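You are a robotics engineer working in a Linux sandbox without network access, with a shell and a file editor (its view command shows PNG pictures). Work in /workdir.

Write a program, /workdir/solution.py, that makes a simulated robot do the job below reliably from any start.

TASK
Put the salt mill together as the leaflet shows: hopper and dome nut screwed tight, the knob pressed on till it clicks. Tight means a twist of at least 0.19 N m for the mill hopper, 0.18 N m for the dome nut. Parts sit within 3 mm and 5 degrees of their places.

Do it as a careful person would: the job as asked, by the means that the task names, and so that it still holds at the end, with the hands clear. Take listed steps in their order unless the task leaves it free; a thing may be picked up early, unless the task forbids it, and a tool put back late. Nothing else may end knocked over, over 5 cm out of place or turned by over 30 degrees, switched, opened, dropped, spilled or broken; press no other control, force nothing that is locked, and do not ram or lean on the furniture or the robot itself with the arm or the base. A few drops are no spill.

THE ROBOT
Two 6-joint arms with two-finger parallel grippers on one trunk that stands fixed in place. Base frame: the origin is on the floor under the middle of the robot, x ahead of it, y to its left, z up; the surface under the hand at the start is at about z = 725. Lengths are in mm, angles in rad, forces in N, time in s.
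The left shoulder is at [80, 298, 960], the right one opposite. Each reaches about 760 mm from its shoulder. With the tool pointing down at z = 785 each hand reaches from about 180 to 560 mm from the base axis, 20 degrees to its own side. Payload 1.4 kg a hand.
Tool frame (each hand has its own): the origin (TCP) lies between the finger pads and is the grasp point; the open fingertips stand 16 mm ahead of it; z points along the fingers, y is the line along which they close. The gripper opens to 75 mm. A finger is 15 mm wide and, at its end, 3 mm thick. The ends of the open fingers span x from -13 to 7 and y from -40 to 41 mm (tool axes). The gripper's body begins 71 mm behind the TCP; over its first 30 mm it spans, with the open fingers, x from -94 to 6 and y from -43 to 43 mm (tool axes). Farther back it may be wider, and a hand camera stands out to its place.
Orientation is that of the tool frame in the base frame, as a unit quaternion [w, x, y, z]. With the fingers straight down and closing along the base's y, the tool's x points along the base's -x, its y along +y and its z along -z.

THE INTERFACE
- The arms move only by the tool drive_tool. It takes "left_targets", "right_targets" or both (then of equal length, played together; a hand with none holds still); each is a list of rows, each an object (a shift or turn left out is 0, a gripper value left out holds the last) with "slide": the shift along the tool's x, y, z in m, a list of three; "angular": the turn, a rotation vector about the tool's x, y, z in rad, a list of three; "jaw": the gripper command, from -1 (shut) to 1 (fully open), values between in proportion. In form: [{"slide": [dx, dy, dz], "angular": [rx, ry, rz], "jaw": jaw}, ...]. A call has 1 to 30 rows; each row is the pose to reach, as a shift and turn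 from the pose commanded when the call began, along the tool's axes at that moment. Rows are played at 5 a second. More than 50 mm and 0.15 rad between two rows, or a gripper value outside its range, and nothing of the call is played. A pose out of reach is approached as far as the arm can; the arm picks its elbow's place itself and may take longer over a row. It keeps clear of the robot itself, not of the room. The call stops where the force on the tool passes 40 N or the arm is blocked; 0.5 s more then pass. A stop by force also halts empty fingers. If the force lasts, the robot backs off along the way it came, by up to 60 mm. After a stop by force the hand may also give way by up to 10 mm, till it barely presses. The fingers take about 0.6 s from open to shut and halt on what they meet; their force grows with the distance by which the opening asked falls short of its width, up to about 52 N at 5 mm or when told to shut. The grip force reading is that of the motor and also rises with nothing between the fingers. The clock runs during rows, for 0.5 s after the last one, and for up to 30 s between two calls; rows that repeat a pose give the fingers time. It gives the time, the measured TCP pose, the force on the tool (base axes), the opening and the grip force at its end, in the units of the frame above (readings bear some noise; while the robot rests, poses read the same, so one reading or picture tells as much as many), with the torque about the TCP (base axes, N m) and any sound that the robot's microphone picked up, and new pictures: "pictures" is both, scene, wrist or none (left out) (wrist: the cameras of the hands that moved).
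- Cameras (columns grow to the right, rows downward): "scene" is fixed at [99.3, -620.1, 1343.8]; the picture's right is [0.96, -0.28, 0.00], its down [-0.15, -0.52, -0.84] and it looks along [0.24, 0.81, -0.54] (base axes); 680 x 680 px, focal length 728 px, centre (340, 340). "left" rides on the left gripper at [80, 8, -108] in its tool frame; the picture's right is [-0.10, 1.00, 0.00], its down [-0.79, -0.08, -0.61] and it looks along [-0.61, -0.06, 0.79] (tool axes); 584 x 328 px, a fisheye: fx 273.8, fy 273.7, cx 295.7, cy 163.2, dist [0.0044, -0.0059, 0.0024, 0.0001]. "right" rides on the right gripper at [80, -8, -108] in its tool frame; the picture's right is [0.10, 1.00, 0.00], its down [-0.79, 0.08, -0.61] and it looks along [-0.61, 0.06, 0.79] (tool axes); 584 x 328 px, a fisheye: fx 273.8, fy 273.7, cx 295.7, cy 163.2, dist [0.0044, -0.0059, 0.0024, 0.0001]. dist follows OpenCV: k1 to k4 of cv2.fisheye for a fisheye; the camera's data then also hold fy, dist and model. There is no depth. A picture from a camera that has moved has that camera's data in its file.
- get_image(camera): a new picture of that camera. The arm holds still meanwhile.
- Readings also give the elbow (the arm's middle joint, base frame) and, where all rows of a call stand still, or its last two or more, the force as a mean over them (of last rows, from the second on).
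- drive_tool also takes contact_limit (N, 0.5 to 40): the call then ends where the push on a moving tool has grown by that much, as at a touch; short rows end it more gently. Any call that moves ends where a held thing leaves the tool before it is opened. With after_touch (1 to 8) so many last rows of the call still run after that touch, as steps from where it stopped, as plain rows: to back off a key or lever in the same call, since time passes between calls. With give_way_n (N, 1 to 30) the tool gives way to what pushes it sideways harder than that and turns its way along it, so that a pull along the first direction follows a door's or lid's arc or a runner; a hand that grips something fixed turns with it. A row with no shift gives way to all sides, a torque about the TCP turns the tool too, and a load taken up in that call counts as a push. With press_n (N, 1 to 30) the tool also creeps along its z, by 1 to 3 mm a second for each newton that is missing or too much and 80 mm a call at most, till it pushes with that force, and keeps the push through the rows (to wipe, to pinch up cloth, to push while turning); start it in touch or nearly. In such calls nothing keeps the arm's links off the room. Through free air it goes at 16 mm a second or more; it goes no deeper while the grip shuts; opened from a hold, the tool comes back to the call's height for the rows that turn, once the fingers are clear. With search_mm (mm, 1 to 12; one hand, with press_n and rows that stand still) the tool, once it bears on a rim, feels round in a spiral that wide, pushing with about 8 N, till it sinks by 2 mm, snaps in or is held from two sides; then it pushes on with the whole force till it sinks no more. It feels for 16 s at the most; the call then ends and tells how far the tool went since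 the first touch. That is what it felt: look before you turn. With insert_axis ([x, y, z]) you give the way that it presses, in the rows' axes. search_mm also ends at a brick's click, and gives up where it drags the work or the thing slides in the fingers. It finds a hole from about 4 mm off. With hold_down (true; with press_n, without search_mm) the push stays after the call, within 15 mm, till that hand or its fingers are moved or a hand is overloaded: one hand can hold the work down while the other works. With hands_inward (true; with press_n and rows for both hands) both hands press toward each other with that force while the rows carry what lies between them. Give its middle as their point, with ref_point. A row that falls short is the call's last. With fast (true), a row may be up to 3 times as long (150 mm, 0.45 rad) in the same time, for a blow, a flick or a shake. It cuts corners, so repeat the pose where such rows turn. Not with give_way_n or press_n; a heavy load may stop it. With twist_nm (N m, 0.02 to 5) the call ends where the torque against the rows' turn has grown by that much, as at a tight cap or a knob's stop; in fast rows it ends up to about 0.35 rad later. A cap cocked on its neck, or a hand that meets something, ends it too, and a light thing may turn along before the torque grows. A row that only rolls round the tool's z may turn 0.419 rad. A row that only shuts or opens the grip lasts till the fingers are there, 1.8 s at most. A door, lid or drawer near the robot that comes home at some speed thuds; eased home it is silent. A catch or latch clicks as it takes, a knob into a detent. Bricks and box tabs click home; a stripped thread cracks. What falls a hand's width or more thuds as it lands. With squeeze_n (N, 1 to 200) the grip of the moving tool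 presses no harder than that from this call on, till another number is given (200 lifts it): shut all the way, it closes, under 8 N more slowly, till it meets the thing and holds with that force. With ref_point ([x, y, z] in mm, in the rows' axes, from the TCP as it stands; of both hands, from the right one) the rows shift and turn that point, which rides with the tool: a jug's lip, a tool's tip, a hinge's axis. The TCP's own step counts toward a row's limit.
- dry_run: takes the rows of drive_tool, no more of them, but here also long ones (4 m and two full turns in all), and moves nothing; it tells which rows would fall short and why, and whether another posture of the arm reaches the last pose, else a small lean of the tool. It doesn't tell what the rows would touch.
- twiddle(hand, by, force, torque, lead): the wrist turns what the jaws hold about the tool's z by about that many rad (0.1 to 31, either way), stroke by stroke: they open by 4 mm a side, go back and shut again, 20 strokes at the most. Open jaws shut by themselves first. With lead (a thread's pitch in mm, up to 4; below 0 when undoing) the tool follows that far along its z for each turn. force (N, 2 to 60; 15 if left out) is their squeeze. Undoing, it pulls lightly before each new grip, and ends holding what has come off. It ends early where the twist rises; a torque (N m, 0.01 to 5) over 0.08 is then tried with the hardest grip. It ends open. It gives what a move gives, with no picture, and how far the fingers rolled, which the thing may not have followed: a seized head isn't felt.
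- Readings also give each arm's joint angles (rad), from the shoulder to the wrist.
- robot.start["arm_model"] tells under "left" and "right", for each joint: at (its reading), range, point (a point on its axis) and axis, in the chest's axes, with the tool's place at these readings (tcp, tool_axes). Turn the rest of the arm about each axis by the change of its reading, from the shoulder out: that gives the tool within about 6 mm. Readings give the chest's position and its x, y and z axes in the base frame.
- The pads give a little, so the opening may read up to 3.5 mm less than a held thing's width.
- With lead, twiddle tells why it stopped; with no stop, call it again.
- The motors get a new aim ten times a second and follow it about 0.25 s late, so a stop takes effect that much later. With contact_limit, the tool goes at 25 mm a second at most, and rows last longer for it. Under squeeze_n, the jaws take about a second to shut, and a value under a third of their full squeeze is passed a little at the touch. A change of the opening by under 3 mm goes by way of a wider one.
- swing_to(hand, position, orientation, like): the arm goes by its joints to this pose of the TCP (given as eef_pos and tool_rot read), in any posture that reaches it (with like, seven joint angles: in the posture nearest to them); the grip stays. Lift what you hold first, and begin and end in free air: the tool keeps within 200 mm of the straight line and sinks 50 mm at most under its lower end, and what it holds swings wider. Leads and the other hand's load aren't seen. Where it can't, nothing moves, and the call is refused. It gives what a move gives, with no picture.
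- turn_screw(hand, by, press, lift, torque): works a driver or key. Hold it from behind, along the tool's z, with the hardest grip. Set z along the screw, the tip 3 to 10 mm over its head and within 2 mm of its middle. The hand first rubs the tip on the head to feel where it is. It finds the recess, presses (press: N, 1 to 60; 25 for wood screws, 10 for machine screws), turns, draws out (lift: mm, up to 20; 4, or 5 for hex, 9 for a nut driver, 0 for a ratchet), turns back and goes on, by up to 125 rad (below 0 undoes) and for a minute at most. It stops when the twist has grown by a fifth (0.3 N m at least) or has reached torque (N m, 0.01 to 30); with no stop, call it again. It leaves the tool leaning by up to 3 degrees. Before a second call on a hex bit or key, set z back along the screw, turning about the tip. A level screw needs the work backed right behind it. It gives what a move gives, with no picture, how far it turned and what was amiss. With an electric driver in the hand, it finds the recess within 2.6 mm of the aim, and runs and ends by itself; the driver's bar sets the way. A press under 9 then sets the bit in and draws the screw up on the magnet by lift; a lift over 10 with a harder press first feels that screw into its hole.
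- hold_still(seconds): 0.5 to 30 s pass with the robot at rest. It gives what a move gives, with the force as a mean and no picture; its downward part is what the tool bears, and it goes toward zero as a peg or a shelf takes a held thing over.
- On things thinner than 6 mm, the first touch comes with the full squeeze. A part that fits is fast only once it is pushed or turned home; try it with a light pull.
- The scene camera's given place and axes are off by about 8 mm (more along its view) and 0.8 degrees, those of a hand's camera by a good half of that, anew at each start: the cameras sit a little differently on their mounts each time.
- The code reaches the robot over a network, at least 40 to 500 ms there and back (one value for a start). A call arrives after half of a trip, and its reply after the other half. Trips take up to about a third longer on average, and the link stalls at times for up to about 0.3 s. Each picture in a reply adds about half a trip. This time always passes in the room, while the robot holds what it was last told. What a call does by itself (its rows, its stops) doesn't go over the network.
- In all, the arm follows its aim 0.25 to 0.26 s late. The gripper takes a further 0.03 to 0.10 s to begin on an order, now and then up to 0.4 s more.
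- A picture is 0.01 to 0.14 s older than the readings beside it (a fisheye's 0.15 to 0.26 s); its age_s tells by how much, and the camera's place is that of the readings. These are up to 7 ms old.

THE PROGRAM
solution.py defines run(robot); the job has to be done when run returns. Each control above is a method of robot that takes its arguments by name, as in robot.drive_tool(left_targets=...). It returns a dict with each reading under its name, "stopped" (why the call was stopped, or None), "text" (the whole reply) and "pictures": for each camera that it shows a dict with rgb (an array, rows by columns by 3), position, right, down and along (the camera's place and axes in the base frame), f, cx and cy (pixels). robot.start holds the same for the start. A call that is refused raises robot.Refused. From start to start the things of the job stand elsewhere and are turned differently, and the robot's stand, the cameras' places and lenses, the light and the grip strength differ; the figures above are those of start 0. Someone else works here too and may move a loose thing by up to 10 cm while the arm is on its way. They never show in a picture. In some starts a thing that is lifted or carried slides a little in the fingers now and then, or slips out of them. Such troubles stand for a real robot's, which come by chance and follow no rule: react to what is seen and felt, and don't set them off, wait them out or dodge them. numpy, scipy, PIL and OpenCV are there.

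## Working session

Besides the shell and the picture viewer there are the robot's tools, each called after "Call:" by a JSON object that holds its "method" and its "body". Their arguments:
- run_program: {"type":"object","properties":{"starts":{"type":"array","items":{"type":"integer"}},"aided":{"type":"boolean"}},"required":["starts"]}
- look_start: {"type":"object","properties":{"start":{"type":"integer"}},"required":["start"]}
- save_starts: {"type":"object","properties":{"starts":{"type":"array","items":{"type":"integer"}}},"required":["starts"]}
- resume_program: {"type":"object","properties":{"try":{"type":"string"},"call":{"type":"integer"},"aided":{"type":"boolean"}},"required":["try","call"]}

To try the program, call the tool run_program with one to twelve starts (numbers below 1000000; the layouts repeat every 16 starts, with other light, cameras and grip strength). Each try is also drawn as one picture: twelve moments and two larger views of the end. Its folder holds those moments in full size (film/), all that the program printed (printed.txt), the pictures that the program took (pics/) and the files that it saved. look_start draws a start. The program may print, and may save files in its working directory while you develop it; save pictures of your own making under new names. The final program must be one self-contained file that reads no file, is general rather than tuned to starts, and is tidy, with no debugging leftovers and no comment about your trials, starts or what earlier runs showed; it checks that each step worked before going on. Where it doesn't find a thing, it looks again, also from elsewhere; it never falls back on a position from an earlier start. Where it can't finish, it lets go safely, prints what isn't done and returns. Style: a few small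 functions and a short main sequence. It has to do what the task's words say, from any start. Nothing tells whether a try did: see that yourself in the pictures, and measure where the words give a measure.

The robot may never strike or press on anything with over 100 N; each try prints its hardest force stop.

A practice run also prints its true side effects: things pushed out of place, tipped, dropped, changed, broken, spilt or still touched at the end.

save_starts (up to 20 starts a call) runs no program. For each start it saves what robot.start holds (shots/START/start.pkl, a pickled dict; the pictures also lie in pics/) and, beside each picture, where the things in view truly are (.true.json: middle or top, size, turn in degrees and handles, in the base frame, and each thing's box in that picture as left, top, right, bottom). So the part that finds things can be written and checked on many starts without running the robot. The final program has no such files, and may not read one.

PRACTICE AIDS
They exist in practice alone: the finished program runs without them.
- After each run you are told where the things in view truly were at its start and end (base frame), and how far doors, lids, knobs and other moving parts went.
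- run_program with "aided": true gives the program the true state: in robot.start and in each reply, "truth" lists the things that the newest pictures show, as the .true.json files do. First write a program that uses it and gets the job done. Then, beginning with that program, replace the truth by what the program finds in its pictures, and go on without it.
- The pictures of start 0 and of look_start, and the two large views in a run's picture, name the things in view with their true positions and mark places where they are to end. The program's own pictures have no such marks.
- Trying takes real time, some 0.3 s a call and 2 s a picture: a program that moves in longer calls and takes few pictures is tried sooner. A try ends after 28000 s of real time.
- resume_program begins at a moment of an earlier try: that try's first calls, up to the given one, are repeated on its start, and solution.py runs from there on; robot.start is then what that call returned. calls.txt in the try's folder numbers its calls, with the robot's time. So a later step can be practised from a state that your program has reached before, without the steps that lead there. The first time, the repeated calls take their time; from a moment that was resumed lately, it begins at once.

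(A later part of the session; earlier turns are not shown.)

```bash
cd /workdir && cat src/h_steps.py
```

```text
# ---------------------------------------------------------------- putting the mill together

# For each stacked part, heights of its foot over the base's: where it can catch on the way down, and where it sits.
Fit = namedtuple("Fit", "ledges seat")
FITS = {
    "burr ring": Fit((82,), 72),
    "spindle": Fit((82, 72), 62),
    "hopper": Fit((82.5,), 78),
    "lid": Fit((183, 171, 150, 127), 121),
    "collar": Fit((183, 171), 150),
    "crank": Fit((183, 171), 159),
    "dome nut": Fit((182.7,), 177),
    "knob": Fit((177,), 164),
}
HOVER = 4.5
SEARCH = [np.zeros(3)] * 3 + [radius * turn(2, radius + np.radians(angle))[0]
                              for radius in (0.7, 1.5, 1.0, 2.2) for angle in (0, 180, 60, 240, 120, 300)]

# For each screwed part: the height at which the fingers turn it and their squeeze, the degrees of a row when it runs free and
# of a step when it is tightened, its turns and its final seat.
Thread = namedtuple("Thread", "height squeeze row step turns seat")
THREADS = {"hopper": Thread(114, 8, 6, 2, 2.3, 72), "dome nut": Thread(177, 13, 7.5, 4, 6.7, 171)}
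TIGHT_AT_WRIST, TIGHT_AT_CRANK = 0.38, 0.25

DRAWER_HOME = frame((-5.6, 0, 11.5))
CORRIDOR = Shape(box((-175, -58), (-52, 52), (0, 100)), box((-240, -175), (-40, 40), (28, 100)))
ELBOW_ROOM = Shape(box((-95, 80), (-85, 85), (0, 100)))
MILL_WEIGHT, CRANK_LENGTH, CRANK_HEADING = 11.0, 70, -np.pi / 2


class Assembly(Hands):
    """The steps of the leaflet."""

    def on_base(self, pose):
        return inverse(self.poses["base"]) @ pose

    def height_of(self, pose):
        return pose[2, 3] - self.poses["base"][2, 3]

    def swung(self, pose, angle):
        """A pose turned about the mill's axis."""
        return self.poses["base"] @ upright((0, 0, 0), angle) @ self.on_base(pose)

    def watch(self, arm, hands, point):
        """Puts the other camera where it sees a point from the side, clear of arm with its hand at any of hands."""
        watcher, options = arm.other, []
        busy = np.vstack([balls_of(arm.frames(arm.joints_at(hand)), arm.opening + 16) for hand in hands])
        for away, bearing, rise, aside, pitch in product((185, 215, 250, 290), range(-110, 111, 15), (0.2, 0.45), (-42, -28, 28, 42), (15, 32, 50)):
            pose = tool((0, 0, 0), bearing + aside, pitch)
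            eye = point + turn(2, np.radians(bearing)) @ [-away, 0, away * rise]
            pose[:3, 3] = eye - apply(pose, camera_mount(watcher.side)[:3, 3])
            sight = (point - eye) @ (pose @ camera_mount(watcher.side))[:3, :3]
            across = abs(np.sin(np.radians(bearing - tool_angles(hands[0])[0])))
            if -0.45 < sight[1] / sight[2] < (0.25 if abs(aside) > 30 else 0.0):
                options.append((np.hypot(1, rise) * away / (across + 0.05), eye, pose))
        for _, eye, pose in sorted(options, key=lambda option: option[0]):
            if (slack(watcher.joints_at(pose)) > 0.12 and self.clearance(watcher, [pose], 0, self.things(), busy)[0] > 15
                    and distance_to(hand_shapes(hands[0], arm.opening), np.linspace(eye, point, 20)[:-5]).min() > 0):
                self.travel(watcher, pose, 0)
                return [watcher]
        return []

    def locate_mill(self, views):
        """Measures the mill in the first view, and brings the other views into line with that."""
        self.set_mill(self.poses["base"])
        steady = [name for name in self.built if name not in ("crank", "knob")]
        if not any(self.measure(steady, views[:1], shift, 0.7, spin=spin, along=self.built, least=least)
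                   for shift, spin, least in ((2, 0.015, 0.33), (5, 0.06, 0.22))):
            raise Trouble("the mill is not where it stood")
        mill = [(SHAPES[name], self.poses[name]) for name in steady]
        for view in views[1:]:
            motion, quality = fit(mill, [view], np.r_[2, 2, 2, 0, 0, 0], self.loads(), self.poses["base"][:3, 3])
            self.note("watcher", [], motion[:3, 3], quality, view.support)
            if quality > 0.2:
                view.pose = inverse(motion) @ view.pose

    def set_crank(self, yaw):
        self.built["crank"] = upright(FITS["crank"].seat * UP, yaw)
        if "knob" in self.built:
            self.built["knob"] = self.built["crank"] @ frame((CRANK_LENGTH, 0, FITS["knob"].seat - FITS["crank"].seat))
        self.poses.update({name: self.poses["base"] @ self.built[name] for name in ("crank", "knob") if name in self.built})

    def locate_crank(self, views):
        """Finds the crank on the mill, beginning at the heading that it had; returns its heading from the base's."""
        names, before = [name for name in ("crank", "knob") if name in self.built], heading(self.built["crank"])
        for offset in sorted(np.radians(np.arange(-180, 180, 7.5)), key=abs):
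            self.set_crank(before + offset)
            if self.measure(names, views, 0.7, 0.7, 0.012, 0.06, least=0.42 if offset else 0.35):
                self.built.update({name: self.on_base(self.poses[name]) for name in names})
                return heading(self.built["crank"])
        self.set_crank(before)
        raise Trouble("the crank is not seen on the mill")

    # The drawer and the base

    def insert_drawer(self):
        """Slides the drawer half-way in. If it catches, it is held askew, enters with one corner and is guided by that side."""
        base = self.poses["base"]
        self.clear([(CORRIDOR, base)], ("base", "drawer"))
        arm, _ = self.fetch("drawer", [base @ frame((-105, 0, 10))], 45)
        rear = lambda x, y, z, yaw=0: self.poses["base"] @ upright((x, y, z), yaw) @ frame((-39, 0, 0)) @ inverse(arm.grip)
        reached = lambda: apply(self.on_base(arm.part), (39, 0, 0))
        self.travel(arm, rear(-70, 0, 50))
        for side in (0, 1, -1, 0, 1, -1):
            arm.go(rear(-60, 0, 24), 6)
            self.sight_in(arm, [arm])
            arm.settle(rear(-50 - 2 * abs(side), -1.5 * side, 11.3, -0.09 * side), apply(arm.grip, (39, 0, 0)), 0.7, 2, 5)
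            arm.dip(reached()[2] - 9)
            self.note("rear", ["drawer"], side, reached())
            arm.go(rear(-41, -1.5 * side, 10.5, -0.09 * side), 2, force=-UP)
            self.note("rear", ["drawer"], side, reached())
            arm.go(rear(-28, side, 10.5), 2, force=2 * side * base[:3, 1] - UP)
            self.note("rear", ["drawer"], side, reached())
            if reached()[0] > -39:
                arm.go(rear(-13, 0, 10.5), 3)
                self.note("rear", ["drawer"], side, reached())
            if reached()[0] > -26:
                self.let_go(arm, 45)
                self.built["drawer"] = frame((self.on_base(self.poses["drawer"])[0, 3], 0, DRAWER_HOME[2, 3]))
                return
            arm.go(rear(-64, 0, 13), 5)
        raise Trouble("the drawer does not enter its bay")

    def drawer_gap(self, arm):
        """How far the drawer stands out, by sight."""
        views = [self.look(arm)]
        self.set_mill(self.poses["base"])
        if not self.measure(["base"], views, 2, 0.5, spin=0.02, along=self.built):
            raise Trouble("the mill is not where it stood")
        found = []
        for gap in range(0, 73, 6):
            pose = self.poses["base"] @ DRAWER_HOME @ frame((-gap, 0, 0), turn(1, -0.05 * (gap > 40)))
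            motion, quality = fit([(SHAPES["drawer"], pose)], views, np.r_[2, 0.5, 0.8, 0, 0.002 + gap / 2000, 0.01],
                                  self.things("drawer"), pose[:3, 3], pose[:3, :3])
            found.append((quality, DRAWER_HOME[0, 3] - self.on_base(motion @ pose)[0, 3]))
        quality, gap = max(found)
        self.built["drawer"] = DRAWER_HOME @ frame((-gap, 0, 0))
        self.set_mill(self.poses["base"])
        self.note("drawer", ["drawer"], views, np.eye(4), quality)
        self.note("gap", ["drawer"], np.round(sorted(found)[-4:], 2) / [1, 100])
        if quality < 0.35:
            raise Trouble("the drawer is not seen in its bay")
        return gap

    def shut_drawer(self):
        """Pushes the drawer home with a fingertip on either side of its knob, till the fingers stall at the right place."""
        behind = lambda gap, up=0: (self.poses["base"] @ DRAWER_HOME @ tool((-48 - gap, 0, 20 + up), 0, 48 - 0.28 * max(gap, 0))
                                    @ frame(-FINGERTIP))
        gap = DRAWER_HOME[0, 3] - self.built["drawer"][0, 3]
        arm = max(self.arms.values(), key=lambda arm: slack(arm.joints_at(behind(0))))
        self.park(arm.other)
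        for _ in range(3):
            self.travel(arm, behind(gap + 16, 40), 44)
            gap = self.drawer_gap(arm)
            arm.go(behind(gap + 12), 10)
            arm.go(behind(5), 5)
            arm.go(behind(-3), 2, force=self.poses["base"][:3, 0] * 1.5)
            stalled = (inverse(self.poses["base"]) @ (arm.pose - behind(0)) @ np.r_[FINGERTIP, 1])[:3]
            self.note("pushed", ["drawer"], stalled)
            arm.go(behind(16), 6)
            arm.go(behind(20, 30), 10)
            gap = self.drawer_gap(arm)
            if np.abs(stalled).max() < 12 and gap < 3.5 and (abs(stalled[0]) < 3 or gap < 2):
                self.built["drawer"] = DRAWER_HOME
                return self.set_mill(self.poses["base"])
        raise Trouble("the drawer does not go home")

    def draw_near(self):
        """Slides the base, with most of its weight on the hand, to where both arms can work above it."""
        start, options = self.poses["base"], []
        for x, y in product(min(self.origin[0] - 40, 455) - np.array([0, 15]), range(-30, 46, 15)):
            way = [upright(spot) for spot in np.linspace(start[:3, 3], (x, y, TABLE), 6)]
            zone = [(ELBOW_ROOM, pose) for pose in way[1:]]
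            names = self.standing_in(zone, self.built)
            options.append((len(names) + 50 * ("spindle rest" in names) + abs(y - 15) / 30 + np.linalg.norm(way[-1] - start) / 100, zone))
        zone = min(options, key=lambda option: option[0])[1]
        self.clear(zone, [*self.built, "spindle rest", "spindle"])
        goal = zone[-1][1]
        choice = self.choose("base", self.poses["base"], [goal])
        self.pick("base", choice)
        arm, hand, lead = choice.arm, choice.arm.pose, np.zeros(3)
        for share in (0.25, 0.5, 0.75, 1):
            arm.drive([arm.readings_at(hand) + arm.lead(arm.q, share * MILL_WEIGHT * UP)] * 2)
        for _ in range(3):
            arm.go(moved(goal, lead) @ inverse(arm.grip), 6, force=MILL_WEIGHT * UP)
            miss = (goal - arm.part)[:3, 3] * [1, 1, 0]
            self.note("slid", ["base"], miss, tilt(arm.part), arm.part[2, 3])
            lead = np.clip(lead + miss, -30, 30)
            if np.linalg.norm(miss) < 8:
                break
        rest = arm.readings_at(upright((*arm.part[:2, 3], TABLE), heading(arm.part)) @ inverse(arm.grip))
        arm.drive(list(np.linspace(arm.aim, rest, 9)[1:]) + [rest])
        self.let_go(arm, 45)
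        self.locate_mill([self.look(arm)])
        if np.linalg.norm((self.poses["base"] - goal)[:3, 3]) > 25:
            raise Trouble("the base does not slide")

    # Stacking parts on the axis

    def place(self, name, height):
        """Where a part's foot is in line with its place, at a height over the base's foot."""
        anchor = self.poses["base"] if "spindle" not in self.built or name == "hopper" else self.poses["spindle"]
        start = apply(self.poses["crank"], (CRANK_LENGTH, 0, 15)) if name == "knob" else anchor[:3, 3]
        return start + anchor[:3, 2] * (self.poses["base"][2, 3] + height - start[2])

    def sight_in(self, arm, eyes):
        """Measures the mill, its spindle and the held part in new pictures."""
        views = [self.look(eye) for eye in eyes]
        self.locate_mill(views)
        if arm.held == "knob":
            self.locate_crank(views)
        elif "hopper" in self.built:
            self.measure(["spindle"], views, 0.4, 0.3, 0.012 if "lid" in self.built else 0.004, along=list(self.built)[6:])
        if not grips(arm, arm.hold) or not self.measure_grip(arm, views):
            raise Trouble(f"the {arm.held} is not seen in the hand")

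    def offer(self, name, yaws=ANY, sweep=(0,)):
        """Fetches a part and holds it over its place; returns the arm, the hand's pose by height, and the arms that look on."""
        ledges, seat = FITS[name]
        over = 20 + max(self.height_of(self.poses[part]) + SHAPES[part].high[2] for part in self.built)
        arm, goal = self.fetch(name, spun(upright(self.place(name, seat), heading(self.poses["base"])), yaws), over - seat,
                               [(ELBOW_ROOM, self.poses["base"])], sweep)
        hand = lambda height, yaw=sweep[0]: upright(self.place(name, height), heading(goal) + np.radians(yaw)) @ inverse(arm.grip)
        self.travel(arm, hand(over))
        hands = [hand(height, yaw) for height in (over, ledges[0], seat) for yaw in sweep]
        eyes = [arm] + self.watch(arm, hands, self.place(name, ledges[0] - 10))
        self.note("offer", [name], [tool_angles(eye.pose) for eye in eyes], SIGN[arm.side])
        self.sight_in(arm, eyes)
        return arm, hand, eyes

    def pass_ledge(self, arm, hand, ledge, eyes, sweep=(0,)):
        """Lines the held part up over a ledge and dips it past; where it catches, it tries again a little aside or turned."""
        margin = min(4.3, 0.7 * (ledge - FITS[arm.held].seat))
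        passed = lambda: self.height_of(arm.part) < ledge - margin
        if passed():
            return
        if self.height_of(arm.part) > ledge + 12:
            arm.go(hand(ledge + 9), 6)
        for count, offset in enumerate(SEARCH):
            yaw, further = sweep[count % len(sweep)], sweep[(count + 1) % len(sweep)]
            if count % 3 == 0:
                arm.settle(moved(hand(ledge, yaw), offset), arm.grip[:3, 3], 1.5, 2.5, HOVER + 1, 4)
                self.sight_in(arm, eyes)
            arm.settle(moved(hand(ledge, yaw), offset), arm.grip[:3, 3], gap=HOVER)
            self.note("over", [arm.held], ledge, offset, ((arm.pose - hand(ledge)) @ arm.grip)[:3, 3])
            arm.dip(self.height_of(arm.part) - ledge + 7)
            self.note("dipped", [arm.held, "spindle"], ((arm.pose - hand(ledge)) @ arm.grip)[:3, 3])
            if not passed():
                if further == yaw:
                    arm.dip(6)
                else:
                    arm.follow([hand(ledge - 4 - 4 * share, yaw + share * (further - yaw)) for share in np.linspace(0, 1, 13)[1:]])
                self.note("again", [arm.held, "spindle"], ((arm.pose - hand(ledge)) @ arm.grip)[:3, 3])
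            if passed():
                return
            arm.dip(-HOVER - 1)
        raise Trouble(f"the {arm.held} catches on its way down")

    def lower(self, arm, seat):
        """Lowers the held part straight down to its seat."""
        hand, short = arm.pose, lambda: self.height_of(arm.part) - seat
        depth = short()
        for _ in range(4):
            before = short()
            arm.go(moved(hand, (max(before - 14, -3) - depth) * UP), 3)
            self.note("lowered", [arm.held], short(), (arm.pose - hand)[:2, 3])
            if short() < 1 or short() > before - 1:
                break

    def leave(self, arm, eyes):
        """Lets go of a part on the mill and makes sure that it sits there."""
        name = self.let_go(arm, 25)
        self.poses[name] = upright(self.place(name, FITS[name].seat), heading(self.poses[name]))
        views = [self.look(eye) for eye in eyes]
        self.locate_mill(views)
        seen = self.measure([name], views, 1, 3, 0.05)
        self.note("height", [name], self.height_of(self.poses[name]))
        if seen and self.height_of(self.poses[name]) > FITS[name].seat + 3.5:
            raise Trouble(f"the {name} does not sit")
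        self.built[name] = upright(FITS[name].seat * UP, heading(self.on_base(self.poses[name])))

    def seated(self, arm, eyes):
        """Tells by sight if the held part is down."""
        ledges, seat = FITS[arm.held]
        self.sight_in(arm, eyes)
        return self.height_of(arm.part) < min(seat + 6, (seat + ledges[-1]) / 2)

    def stack(self, name, yaws=ANY, sweep=(0,)):
        """Puts a part on the mill's axis."""
        ledges, seat = FITS[name]
        arm, hand, eyes = self.offer(name, yaws, sweep)
        for ledge in ledges[:-1]:
            self.pass_ledge(arm, hand, ledge, eyes, sweep)
        for _ in range(3):
            self.pass_ledge(arm, hand, ledges[-1], eyes, sweep)
            self.lower(arm, seat)
            if self.seated(arm, eyes):
                return self.leave(arm, eyes)
            arm.dip(-HOVER)
        raise Trouble(f"the {name} does not go down")

    def insert_spindle(self):
        """The cone is tucked into the burr ring with its rim aslant, is righted there, and is rocked till its peg drops in."""
        arm, hand, eyes = self.offer("spindle")
        (rim, peg), seat = FITS["spindle"]
        for count in range(5):
            ahead = turn(2, np.radians(tool_angles(hand(rim))[0]) + np.pi * (count % 2))[:, 0]

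            def aslant(height, lean, shift=0, bearing=0):
                pivot = self.place("spindle", height + rim - peg)
                return frame(pivot + shift * ahead, rot(lean * turn(2, bearing) @ np.cross(UP, ahead))) @ frame(-pivot) @ hand(height)

            arm.go(aslant(rim + 14, 0.2, -2.5), 6)
            self.sight_in(arm, eyes)
            arm.settle(aslant(rim, 0.2, -2.5), apply(arm.grip, (rim - peg) * UP), 0.7, 2, HOVER + 3)
            self.note("over", ["spindle"], rim, (inverse(self.poses["base"]) @ arm.part @ [0, 0, 10, 1])[:3], ahead)
            arm.dip(self.height_of(arm.part) - rim + 5)
            self.note("dipped", ["spindle"], (inverse(self.poses["base"]) @ arm.part @ [0, 0, 10, 1])[:3])
            arm.follow([aslant(rim - 4 - step / 2, 0.2, step / 2 - 2) for step in range(7)], force=ahead - UP)
            self.note("slid", ["spindle"], (inverse(self.poses["base"]) @ arm.part @ [0, 0, 10, 1])[:3])
            arm.follow([aslant(rim - 7 - 5 * share, 0.2 * (1 - share), 1 - share) for share in np.linspace(0, 1, 12)], force=ahead / 2)
            self.note("righted", ["spindle"], (inverse(self.poses["base"]) @ arm.part @ [0, 0, 10, 1])[:3])
            if self.height_of(arm.part) < rim - 5:
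                self.lower(arm, seat)
                if self.height_of(arm.part) > seat + 4:
                    arm.follow([aslant(peg - 6, 0.06, 0, bearing) for bearing in np.linspace(0, 12, 28)] + [hand(peg - 6)] * 2)
                    self.note("rocked", ["spindle"], (inverse(self.poses["base"]) @ arm.part @ [0, 0, 10, 1])[:3])
                    self.lower(arm, seat)
                if self.seated(arm, eyes):
                    return self.leave(arm, eyes)
            arm.rise(rim + 12 - self.height_of(arm.part), 3)
        raise Trouble("the spindle does not go down")

    # Screwing

    def strokes(self, name, helper):
        """An arm, its poses round a part on the mill's axis by heading, and the first and last heading of a stroke."""
        options, offsets = [], np.arange(-70, 71, 5)
        theirs = helper and balls_of(helper.frames(helper.joints), 0)
        for arm, pitch in product([arm for arm in self.arms.values() if arm is not helper], (15, 20, 25, 30)):
            hand = lambda yaw, rise=0, pitch=pitch: (tool(apply(self.poses["base"], (THREADS[name].height + rise) * UP), yaw, pitch + rise / 5)
                                                     @ frame(-FINGERTIP))
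            ahead = np.degrees(np.arctan2(*(self.poses["base"][:3, 3] - shoulder(arm.side))[1::-1]))
            poses = [hand(ahead + offset) for offset in offsets]
            free = self.clearance(arm, poses, GRIPS[name].width + 16, self.things(name, "crank", "spindle"), theirs) > 0
            free &= [slack(arm.joints_at(pose)) > 0.05 for pose in poses]
            span = [np.abs(offsets)[~free & (sign * offsets >= 0)].min(initial=75) - 5 for sign in (-1, 1)]
            options.append((sum(span) - 2 * pitch - 99 * (min(span) < 10), arm, hand, ahead + span[1], ahead - span[0]))
        _, arm, hand, first, last = max(options, key=lambda option: option[0])
        if first - last < 30:
            raise Trouble(f"there is no room to turn the {name}")
        return arm, hand, first, last

    def tighten(self, name, arm, start, span, tightness):
        """Turns a part on in small steps with the hardest grip; gives the degrees turned and the share of the torque reached."""
        arm.settle(start, FINGERTIP, 1.2, 2, tries=6)
        arm.jaws(0, squeeze_n=200)
        hand, step, angle, share = arm.pose, THREADS[name].step, 0, 0.5
        holds = grips(arm, GRIPS[name]) and (hand - start)[2, 3] > -4
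        while holds and angle < span and share < 1 and (share > 0.3 or angle < 6 * step):
            angle += step
            arm.follow([self.swung(hand, np.radians(part - angle)) for part in (step / 2, 0)], rest=0)
            share = max(tightness(arm), arm.twist() / (1.5 * TIGHT_AT_WRIST))
            self.note("torque", [name, "spindle", "base"], share, arm.twist())
        return max(angle, 15), share

    def screw(self, name, tightness, helper=None):
        """Runs a part down its thread with light strokes, then tightens it. tightness gives the share of the torque wanted."""
        thread, opening = THREADS[name], GRIPS[name].width + 16
        arm, hand, first, last = self.strokes(name, helper)
        self.note("strokes", [name], first, last, tool_angles(hand(0)), SIGN[arm.side])
        if not helper:
            self.park(arm.other)
        middle, span = (first + last) / 2, min(first - last, 25 * thread.step)
        arc = lambda start, end, step, rise: [hand(yaw, rise) for yaw in np.linspace(start, end, int(abs(end - start) / step) + 2)[1:]]
        self.travel(arm, hand(middle, 38), opening)
        self.locate_mill([self.look(arm)])
        arm.go(hand(middle), 6)
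        turned, share, firm = 0, 0, False
        while share < 1 and turned < 360 * (thread.turns + 2):
            arm.follow(arc(tool_angles(arm.pose)[0], middle + span / 2 if firm else first, 7.5, 1), opening, rest=0)
            if firm:
                angle, share = self.tighten(name, arm, hand(middle + span / 2), span, tightness)
                turned += angle
                firm = share > 0.3
                self.ease(arm, opening)
                continue
            arm.settle(hand(first), FINGERTIP, 2.5, 3, tries=2)
            try:
                arm.follow(arc(first, last, thread.row, 0), 0, -UP, 0, squeeze_n=thread.squeeze, twist_nm=0.2)
            except Trouble:
                firm = True
            turned += max(first - tool_angles(arm.pose)[0], 15)
            firm = firm or turned > 360 * thread.turns or (helper and tightness(arm) > 0.4)
            self.note("stroke", [name, "spindle", "crank"], turned / 360, arm.opening, tightness(arm), (arm.pose - hand(last))[:3, 3])
        arm.follow(arc(tool_angles(arm.pose)[0], middle, 7.5, 1) + between(hand(middle), hand(middle, 38), 10), opening)
        if share < 1:
            raise Trouble(f"the {name} does not get tight")
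        self.check_screwed(name, arm)

    def check_screwed(self, name, arm):
        """Makes sure that a tight part has gone all the way down."""
        self.built[name] = frame(THREADS[name].seat * UP)
        views = [self.look(arm)]
        self.locate_mill(views)
        if self.measure([name], views, 0.6, 2, 0.01) and self.height_of(self.poses[name]) > THREADS[name].seat + 4:
            raise Trouble(f"the {name} is stuck above its seat")

    def screw_hopper(self):
        self.screw("hopper", lambda arm: arm.twist() / TIGHT_AT_WRIST)

    def screw_nut(self):
        """The spindle would turn with the nut, so the right hand's shut fingers stand in the crank's way and feel the torque."""
        helper = self.arms["right"]
        stop = lambda back, up=0: self.poses["base"] @ tool((8, -55, 161 + up), 74, 79) @ frame(-FINGERTIP - (0, 0, back))
        self.park(helper.other)
        self.travel(helper, stop(36, 15), 0)
        self.locate_mill([self.look(helper)])
        helper.go(stop(36), 8)
        helper.go(stop(0), 5)
        helper.settle(stop(0), FINGERTIP, 1.5, 2, tries=4)
        helper.drive([helper.q] * 2)

        def tightness(_):
            force = STIFFNESS[4] * (helper.aim - helper.q + FRICTION)[4] / (LINKS[6] + FINGERTIP)[2]
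            return force * (CRANK_LENGTH - 8) / TIGHT_AT_CRANK

        self.screw("dome nut", tightness, helper)
        helper.go(stop(40) @ frame((0, 12, 0)), 6)
        self.set_crank(np.radians(-85))
        views = [self.look(helper.other)]
        self.locate_mill(views)
        self.locate_crank(views)

    # The knob

    def press_knob(self):
        """Sets the knob on the crank's pin and presses no harder than it needs to click."""
        arm, hand, eyes = self.offer("knob")
        arm.heard = ""
        self.pass_ledge(arm, hand, FITS["knob"].ledges[0], eyes)
        self.lower(arm, FITS["knob"].seat)
        rest = arm.readings_at(arm.pose)
        for force in range(4, 29, 3):
            self.note("press", ["knob", "crank", "lid"], force, self.height_of(arm.part))
            if "snap" in arm.heard or "click" in arm.heard:
                self.built["knob"] = self.on_base(arm.part)
                return self.swing_crank(arm)
            if self.height_of(arm.part) < FITS["knob"].seat - 14:
                break
            lead = arm.lead(rest, -force * UP)
            arm.drive([rest + lead + np.clip(lead, -FRICTION, FRICTION)] * 2)
        raise Trouble("the knob does not click")

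    def swing_crank(self, arm):
        """With the knob in the hand, brings the crank level and toward the heading that the leaflet shows; then lets go."""
        knob = self.on_base(arm.part)
        yaw = np.arctan2(knob[1, 3], knob[0, 3])
        angle = np.clip(wrap(CRANK_HEADING - yaw), -0.5, 0.5)
        self.set_crank(yaw)
        level = moved(arm.pose, (self.poses["knob"] - arm.part)[:3, 3])
        arm.follow([self.swung(level, part) for part in np.linspace(0, angle, int(abs(angle) / 0.04) + 2)])
        arm.settle(self.swung(level, angle), arm.grip[:3, 3], 1.5, 2.5, tries=3)
        self.note("swung", ["knob", "crank", "spindle", "lid"], angle)
        self.let_go(arm, 40)
        self.set_crank(yaw + angle)

    def aim_crank(self):
        """Makes sure that the knob is on and that the crank points as in the leaflet."""
        for _ in range(9):
            miss = wrap(CRANK_HEADING - heading(self.built["crank"]))
            choice = self.choose("knob", self.poses["knob"], [self.swung(self.poses["knob"], np.clip(miss, -0.5, 0.5))])
            arm = min(self.arms.values(), key=lambda arm: np.linalg.norm((arm.pose - self.poses["knob"])[:3, 3]))
            if np.linalg.norm((arm.pose - self.poses["knob"])[:3, 3]) > 90 and choice.arm:
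                arm = choice.arm
                self.park(arm.other)
                self.travel(arm, moved(self.poses["knob"] @ choice.grasp, 40 * UP), 50)
            views = [self.look(arm)]
            self.locate_mill(views)
            if abs(wrap(CRANK_HEADING - self.locate_crank(views))) < 0.055:
                return
            self.pick("knob", choice)
            self.swing_crank(choice.arm)
        raise Trouble("the crank does not point the right way")

    # Trouble

    def free_hands(self):
        """Lets go of the mill, and stands a part that is still held on the table; the spindle, which cannot stand, is kept."""
        for arm in self.arms.values():
            arm.relax()
            if arm.held:
                arm.jaws(0)
                arm.held = arm.held if arm.opening > arm.hold.width / 4 else None
            if arm.held in self.built:
                self.let_go(arm, 40)
                self.set_mill(self.poses["base"])
            elif not arm.held and 5 < arm.opening < 70:
                self.ease(arm, arm.opening + 12)
                arm.rise(35)
        for arm in self.arms.values():
            part = arm.held and arm.part
            if arm.held and np.linalg.norm((part - self.poses["base"])[:2, 3]) < 20:
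                arm.rise(max(0, 25 + 175 * ("spindle" in self.built) - self.height_of(part)), 3)
            if arm.held not in (None, "spindle"):
                self.park(arm.other)
                spots = self.free_spots(arm.held, part, [(ELBOW_ROOM, self.poses["base"]), (CORRIDOR, self.poses["base"])])
                self.put_down(arm, self.handiest(arm, sum(spots, [])))
```

```bash
cd /workdir && cat src/a_geometry.py src/d_arm.py
```

```text
from collections import namedtuple
from itertools import combinations, product

import cv2
import numpy as np
from scipy.sparse import coo_matrix
from scipy.sparse.csgraph import connected_components
from scipy.spatial import ConvexHull
from scipy.spatial.distance import cdist
from scipy.spatial.transform import Rotation

TABLE = 725.0
UP = np.array([0.0, 0.0, 1.0])
SIGN = {"left": -1, "right": 1}


# ---------------------------------------------------------------- geometry

def rot(vector):
    return Rotation.from_rotvec(vector).as_matrix()


def rotvec(matrix):
    return Rotation.from_matrix(matrix).as_rotvec()


def turn(axis, angle):
    """Rotation about the x, y or z axis (0, 1 or 2)."""
    matrix, (i, j) = np.eye(3), ((1, 2), (2, 0), (0, 1))[axis]
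    matrix[i, i] = matrix[j, j] = np.cos(angle)
    matrix[j, i], matrix[i, j] = np.sin(angle), -np.sin(angle)
    return matrix


def frame(position=(0, 0, 0), rotation=np.eye(3)):
    pose = np.eye(4)
    pose[:3, :3], pose[:3, 3] = rotation, position
    return pose


def upright(position, yaw=0.0):
    return frame(position, turn(2, yaw))


def tool(position, yaw=0.0, pitch=0.0, roll=0.0):
    """Tool pose: fingers down, leaning forward by pitch and heading along yaw (degrees)."""
    yaw, pitch, roll = np.radians([yaw, pitch, roll])
    return frame(position, turn(2, yaw) @ turn(1, np.pi - pitch) @ turn(0, roll))


def tool_angles(pose):
    return Rotation.from_matrix(pose[:3, :3] * [-1, 1, -1]).as_euler("ZYX", degrees=True) * [1, -1, -1]


def moved(pose, shift):
    return frame(shift) @ pose


def apply(pose, points):
    return np.asarray(points, float) @ pose[:3, :3].T + pose[:3, 3]


def inverse(pose):
    return frame(-pose[:3, :3].T @ pose[:3, 3], pose[:3, :3].T)


def heading(pose):
    return np.arctan2(pose[1, 0], pose[0, 0])


def wrap(angle, period=2 * np.pi):
    return (angle + period / 2) % period - period / 2


def tilt(pose):
    return np.arccos(np.clip(pose[2, 2], -1, 1))


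def unit(vectors):
    return vectors / np.maximum(np.linalg.norm(vectors, axis=-1, keepdims=True), 1e-9)


def skew(vectors):
    return np.cross(np.eye(3), vectors[..., None, :])


# ---------------------------------------------------------------- the arm's kinematics

LINKS = np.array([(0, 0, 0), (20, 0, 0), (0, 0, 264), (-60, 0, 245), (0, 0, 73.9), (0, 0, 0), (44, 0, 166.4)])
AXES = (2, 1, 1, 1, 0, 2)
LOWEST = np.array([-1.6, -1.45, 0.54, -1.47, 0.12, -1.98])
HIGHEST = np.array([1.9, 1.95, 2.9, 1.47, 3.02, 1.98])
MASSES = ((1.5, (0, 0, 130)), (1.0, (-55, 0, 125)), (0.5, (-50, 0, 55)), (0.4, (0, 0, 0)), (0.65, (5, 0, 75)))


def shoulder(side):
    return np.array([60.0, -300.0 * SIGN[side], 960.0])


def senses(side):
    return np.array([SIGN[side], 1, 1, 1, SIGN[side], SIGN[side]])


def chain(side, q):
    """Frames of the six links and of the tool."""
    angles = senses(side) * (q - [0, 0, 0, 0, np.pi / 2, 0])
    frames = [frame(shoulder(side))]
    for link, axis, angle in zip(LINKS, AXES, angles):
        frames.append(frames[-1] @ frame(link, turn(axis, angle)))
    return np.array(frames[1:] + [frames[-1] @ frame(LINKS[6])])


def jacobian(side, frames, point):
    axes = frames[range(6), :3, AXES] * senses(side)[:, None]
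    return np.vstack([np.cross(axes, point - frames[:6, :3, 3]).T, axes.T])


def gravity_torque(side, frames):
    torque = np.zeros(6)
    for link, (mass, centre) in enumerate(MASSES, 1):
        torque[:link + 1] -= 0.00981 * mass * jacobian(side, frames, apply(frames[link], centre))[2, :link + 1]
    return torque


def joints_for(side, pose):
    """Joint angles for a tool pose; beyond its reach the elbow is straight."""
    wrist = apply(pose, -LINKS[6]) - shoulder(side)
    azimuth = np.arctan2(wrist[1], wrist[0])
    local = turn(2, -azimuth) @ pose[:3, :3]
    swing, lean = -np.arcsin(np.clip(local[1, 2], -1, 1)), np.arctan2(local[0, 2], local[2, 2]) % (2 * np.pi)
    roll = heading(turn(0, -swing) @ turn(1, -lean) @ local)
    out = np.hypot(*wrist[:2]) - LINKS[1, 0] - LINKS[4, 2] * np.sin(lean)
    high = wrist[2] - LINKS[4, 2] * np.cos(lean)
    upper, fore = np.linalg.norm(LINKS[2:4], axis=1)
    bend = np.arccos(np.clip((out ** 2 + high ** 2 - upper ** 2 - fore ** 2) / (2 * upper * fore), -1, 1))
    lift = np.arctan2(out, high) - np.arctan2(fore * np.sin(bend), upper + fore * np.cos(bend))
    elbow = bend + np.arctan2(-LINKS[3, 0], LINKS[3, 2])
    return senses(side) * [azimuth, lift, elbow, lean - lift - elbow, swing, roll] + [0, 0, 0, 0, np.pi / 2, 0]


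def joints_read(side, reply):
    """The motors' angles, from the coarse reading of the joints and the finer one of the tool."""
    q = np.radians(np.round(np.degrees(np.delete(reply[f"{side}_joint angles"], 2)), 1))
    frames, weights = chain(side, q), np.array([0.005] * 3 + [0.85] * 3)
    rotation = Rotation.from_quat(np.roll(reply[f"{side}_tool_rot"], -1)).as_matrix()
    miss = np.r_[reply[f"{side}_eef_pos"] - frames[6, :3, 3], rotvec(rotation @ frames[6, :3, :3].T)] * weights
    slopes = jacobian(side, frames, frames[6, :3, 3]) * weights[:, None]
    return q + np.linalg.solve(slopes.T @ slopes + np.eye(6), slopes.T @ miss)


def slack(q):
    """How far the joints are from their limits (rad)."""
    return min(np.min(q - LOWEST), np.min(HIGHEST - q))


# ---------------------------------------------------------------- moving a soft arm

STIFFNESS = np.array([80.0, 80, 80, 40, 10, 10])
FRICTION = np.array([0.004, 0.022, 0.013, 0.013, 0.0105, 0.0115])
SCATTER = np.array([0.002, 0.005, 0.005, 0.005, 0.003, 0.003])
BACKLASH = np.array([0.0027, 0.001, 0.0, 0.0005, 0.0023, 0.0015])
FINGERTIP = np.array([1.5, 0, 16])


class Trouble(Exception):
    """A step did not go as planned; it may be tried again."""


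def between(start, end, step):
    """Poses on the straight way from start to end."""
    a, b = tool_angles(start), tool_angles(end)
    count = int(max(np.linalg.norm(end[:3, 3] - start[:3, 3]) / step, np.linalg.norm(b - a) / 5)) + 1
    return [tool(row[:3], *row[3:]) for row in np.linspace(np.r_[start[:3, 3], a], np.r_[end[:3, 3], b], count + 1)[1:]]


class Arm:
    """One arm. Poses are true ones; q are the motors' readings and aim is their command."""

    def __init__(self, robot, side):
        self.robot, self.side = robot, side
        self.stand, self.errors, self.play, self.lag = np.eye(4), USUAL_ERRORS, np.zeros(6), np.zeros(6)
        self.q, self.sag, self.friction = np.zeros(6), np.zeros(6), FRICTION
        self.held, self.hold, self.grip, self.middle = None, None, None, 0.8
        self.other, self.heard = None, ""
        self.read(robot.start)
        self.relax()

    def read(self, reply):
        q = joints_read(self.side, reply)
        self.lag = np.clip(self.lag - (q - self.q), -BACKLASH, BACKLASH)
        self.play = self.play * np.exp(-4 * np.abs(q - self.q).max())
        self.q, self.opening = q, reply[f"{self.side}_grip_width"]
        self.heard += str(reply.get("heard", ""))

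    def relax(self):
        """Commands the pose in which the arm stands, which ends any push and makes the command known."""
        self.aim = np.clip(self.q, LOWEST - 0.04, HIGHEST + 0.04)
        pose = chain(self.side, self.aim)[6]
        quaternion = np.roll(Rotation.from_matrix(pose[:3, :3]).as_quat(), 1)
        self.read(self.robot.swing_to(hand=self.side, position=pose[:3, 3].tolist(), orientation=quaternion.tolist()))

    @property
    def joints(self):
        return true_joints(self.side, self.q + self.lag, self.errors) + self.play

    @property
    def pose(self):
        return self.frames(self.joints)[6]

    @property
    def part(self):
        return self.pose @ self.grip

    def squared(self):
        """The held part's pose in the hand, set square and midway between the pads."""
        point, axis = apply(self.grip, self.hold.point), self.grip[:3, 2]
        return frame((point[0], self.middle, point[2]), rot(np.cross(axis, axis * [1, 0, 1]))) @ frame(-point) @ self.grip

    def frames(self, joints):
        return self.stand @ chain(self.side, joints)

    def joints_at(self, pose):
        return joints_for(self.side, inverse(self.stand) @ pose)

    def readings_at(self, pose):
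        joints = self.joints_at(pose)
        q = joints - (self.joints - self.q)
        return q + joints - self.play - true_joints(self.side, q + self.lag, self.errors)

    def lead(self, q, force, torque=(0, 0, 0)):
        """By how much the command must lead the joints for the hand to exert a force (N) and torque (N m)."""
        frames = self.frames(q + self.joints - self.q)
        return jacobian(self.side, frames, frames[6, :3, 3]).T @ np.r_[np.array(force) / 1000, torque] / STIFFNESS

    def drive(self, aims, opening=None, **options):
        """Plays joint commands as rows."""
        jaw = {} if opening is None else {"jaw": float(np.clip(opening / 37.5 - 1, -1, 1))}
        while len(aims):
            aims, back = self.smoothed(aims), inverse(chain(self.side, self.aim)[6])
            steps = [back @ chain(self.side, aim)[6] for aim in aims[:30]]
            rows = [{"slide": (step[:3, 3] / 1000).tolist(), "angular": rotvec(step[:3, :3]).tolist(), **jaw} for step in steps]
            reply = self.robot.drive_tool(**{f"{self.side}_targets": rows}, **options)
            self.aim, aims = aims[len(rows) - 1], aims[30:]
            self.read(reply)
            self.other.read(reply)
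            if reply["stopped"] or "out of reach" in reply["text"]:
                self.relax()
            if reply["stopped"]:
                self.other.aim = self.other.q
                raise Trouble(reply["stopped"])

    def aims_for(self, poses):
        """Commands that lead each joint through poses by its friction."""
        aims, expected = [self.aim], self.q
        for q in map(self.readings_at, poses):
            way = np.sign(q - expected) * (np.abs(q - expected) > 0.002)
            kept = expected + self.sag + np.clip(aims[-1] - expected - self.sag, -self.friction, self.friction)
            aims.append(np.where(way, q + self.sag + way * (self.friction + BACKLASH) + np.abs(way) * self.lag, kept))
            expected = np.where(way, q, expected)
        return aims[1:]

    def smoothed(self, aims):
        """Puts in commands between those that are too far apart for a row."""
        rows, rest = [self.aim], list(np.clip(aims, LOWEST - 0.04, HIGHEST + 0.04))
        while rest:
            step = inverse(chain(self.side, rows[-1])[6]) @ chain(self.side, rest[0])[6]
            if np.linalg.norm(step[:3, 3]) > 48 or np.linalg.norm(rotvec(step[:3, :3])) > 0.145:
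                rest.insert(0, (rows[-1] + rest[0]) / 2)
            else:
                rows.append(rest.pop(0))
        return rows[1:]

    def follow(self, poses, opening=None, force=(0, 0, 0), rest=1, **options):
        """Moves through poses, with a push if one is given; the fingers go to the opening first."""
        aims = [aim + self.lead(aim, force) for aim in self.aims_for(poses)]
        self.drive([self.aim] * (opening is not None) + aims + aims[-1:] * rest, opening, **options)

    def go(self, pose, step=25, **how):
        self.follow(between(self.pose, pose, step), **how)

    def rise(self, height, step=10):
        self.go(moved(self.pose, height * UP), step)

    def jaws(self, opening, **options):
        self.drive([self.aim] * 2, opening, **options)

    def nudge(self, change, brace=0):
        """Turns some joints a little; the others rest in the middle of their friction."""
        way = np.sign(change)
        self.drive([self.q + self.sag + brace + change + way * (self.friction + BACKLASH) + np.abs(way) * self.lag] * 2)

    def dip(self, depth):
        """Lowers the hand by the shoulder alone, which keeps it in line better than all joints together."""
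        self.nudge(np.eye(6)[1] * depth / np.hypot(*(self.pose[:3, 3] - shoulder(self.side))[:2]), -0.003 * np.eye(6)[2])

    def settle(self, goal, point, tolerance=0.5, height=1.5, gap=0, tries=12):
        """Brings a point of the hand to where the goal has it, or to a dip of gap above that, by the fewest joints."""
        for _ in range(tries):
            frames = self.frames(self.joints)
            slopes = jacobian(self.side, frames, apply(frames[6], point))
            miss = np.r_[apply(goal, point) - apply(frames[6], point), rotvec(goal[:3, :3] @ frames[6, :3, :3].T)]
            weights = np.diag(1 / np.r_[tolerance, tolerance, height, 0.022, 0.022, 0.035])
            weights[:2, 2] = -bool(gap) * slopes[:2, 1] / slopes[2, 1] / tolerance
            slopes, miss = weights @ slopes, weights @ (miss + gap * slopes[:, 1] / slopes[2, 1])
            if np.hypot(*miss[:2]) < 1 and np.abs(miss).max() < 1:
                return
            changes = [np.linalg.pinv(slopes * used) @ miss * used for used in np.array(list(product((0, 1), repeat=6)))[1:]]
            change = min(changes, key=lambda change: ((miss - slopes @ change) ** 2).sum() + 0.1 * ((slopes * SCATTER * (change != 0)) ** 2).sum())
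            before = self.q
            self.nudge(change)
            self.learn_friction(before, np.sign(change))

    def learn_friction(self, before, way):
        """After a free move from the joint angles before, notes how much lead each joint has needed."""
        surplus = way * (self.aim - self.q - self.sag) - np.abs(way) * self.friction
        surplus = np.where(way * (self.q - before) > 0.002, surplus, np.maximum(surplus, 0.005) * np.abs(way)).clip(-0.012, 0.012)
        self.sag = np.clip(self.sag + 0.18 * way * surplus, -0.8 * FRICTION, 0.8 * FRICTION)
        self.friction = np.clip(self.friction + 0.18 * surplus, 0.6 * FRICTION, 1.5 * FRICTION)

    def twist(self):
        """The clockwise torque (N m) that the wrist's springs put on what the fingertips hold."""
        frames = self.frames(self.joints)
        share = np.linalg.solve(jacobian(self.side, frames, apply(frames[6], FINGERTIP)), -np.eye(6)[5])
        return (share * STIFFNESS * (self.aim - self.q - np.sign(share) * FRICTION))[4:].sum()

    def picture(self):
        return View(self.side, self.robot.get_image(camera=self.side)["pictures"][self.side], self.opening, self.lag, self.stand)
```

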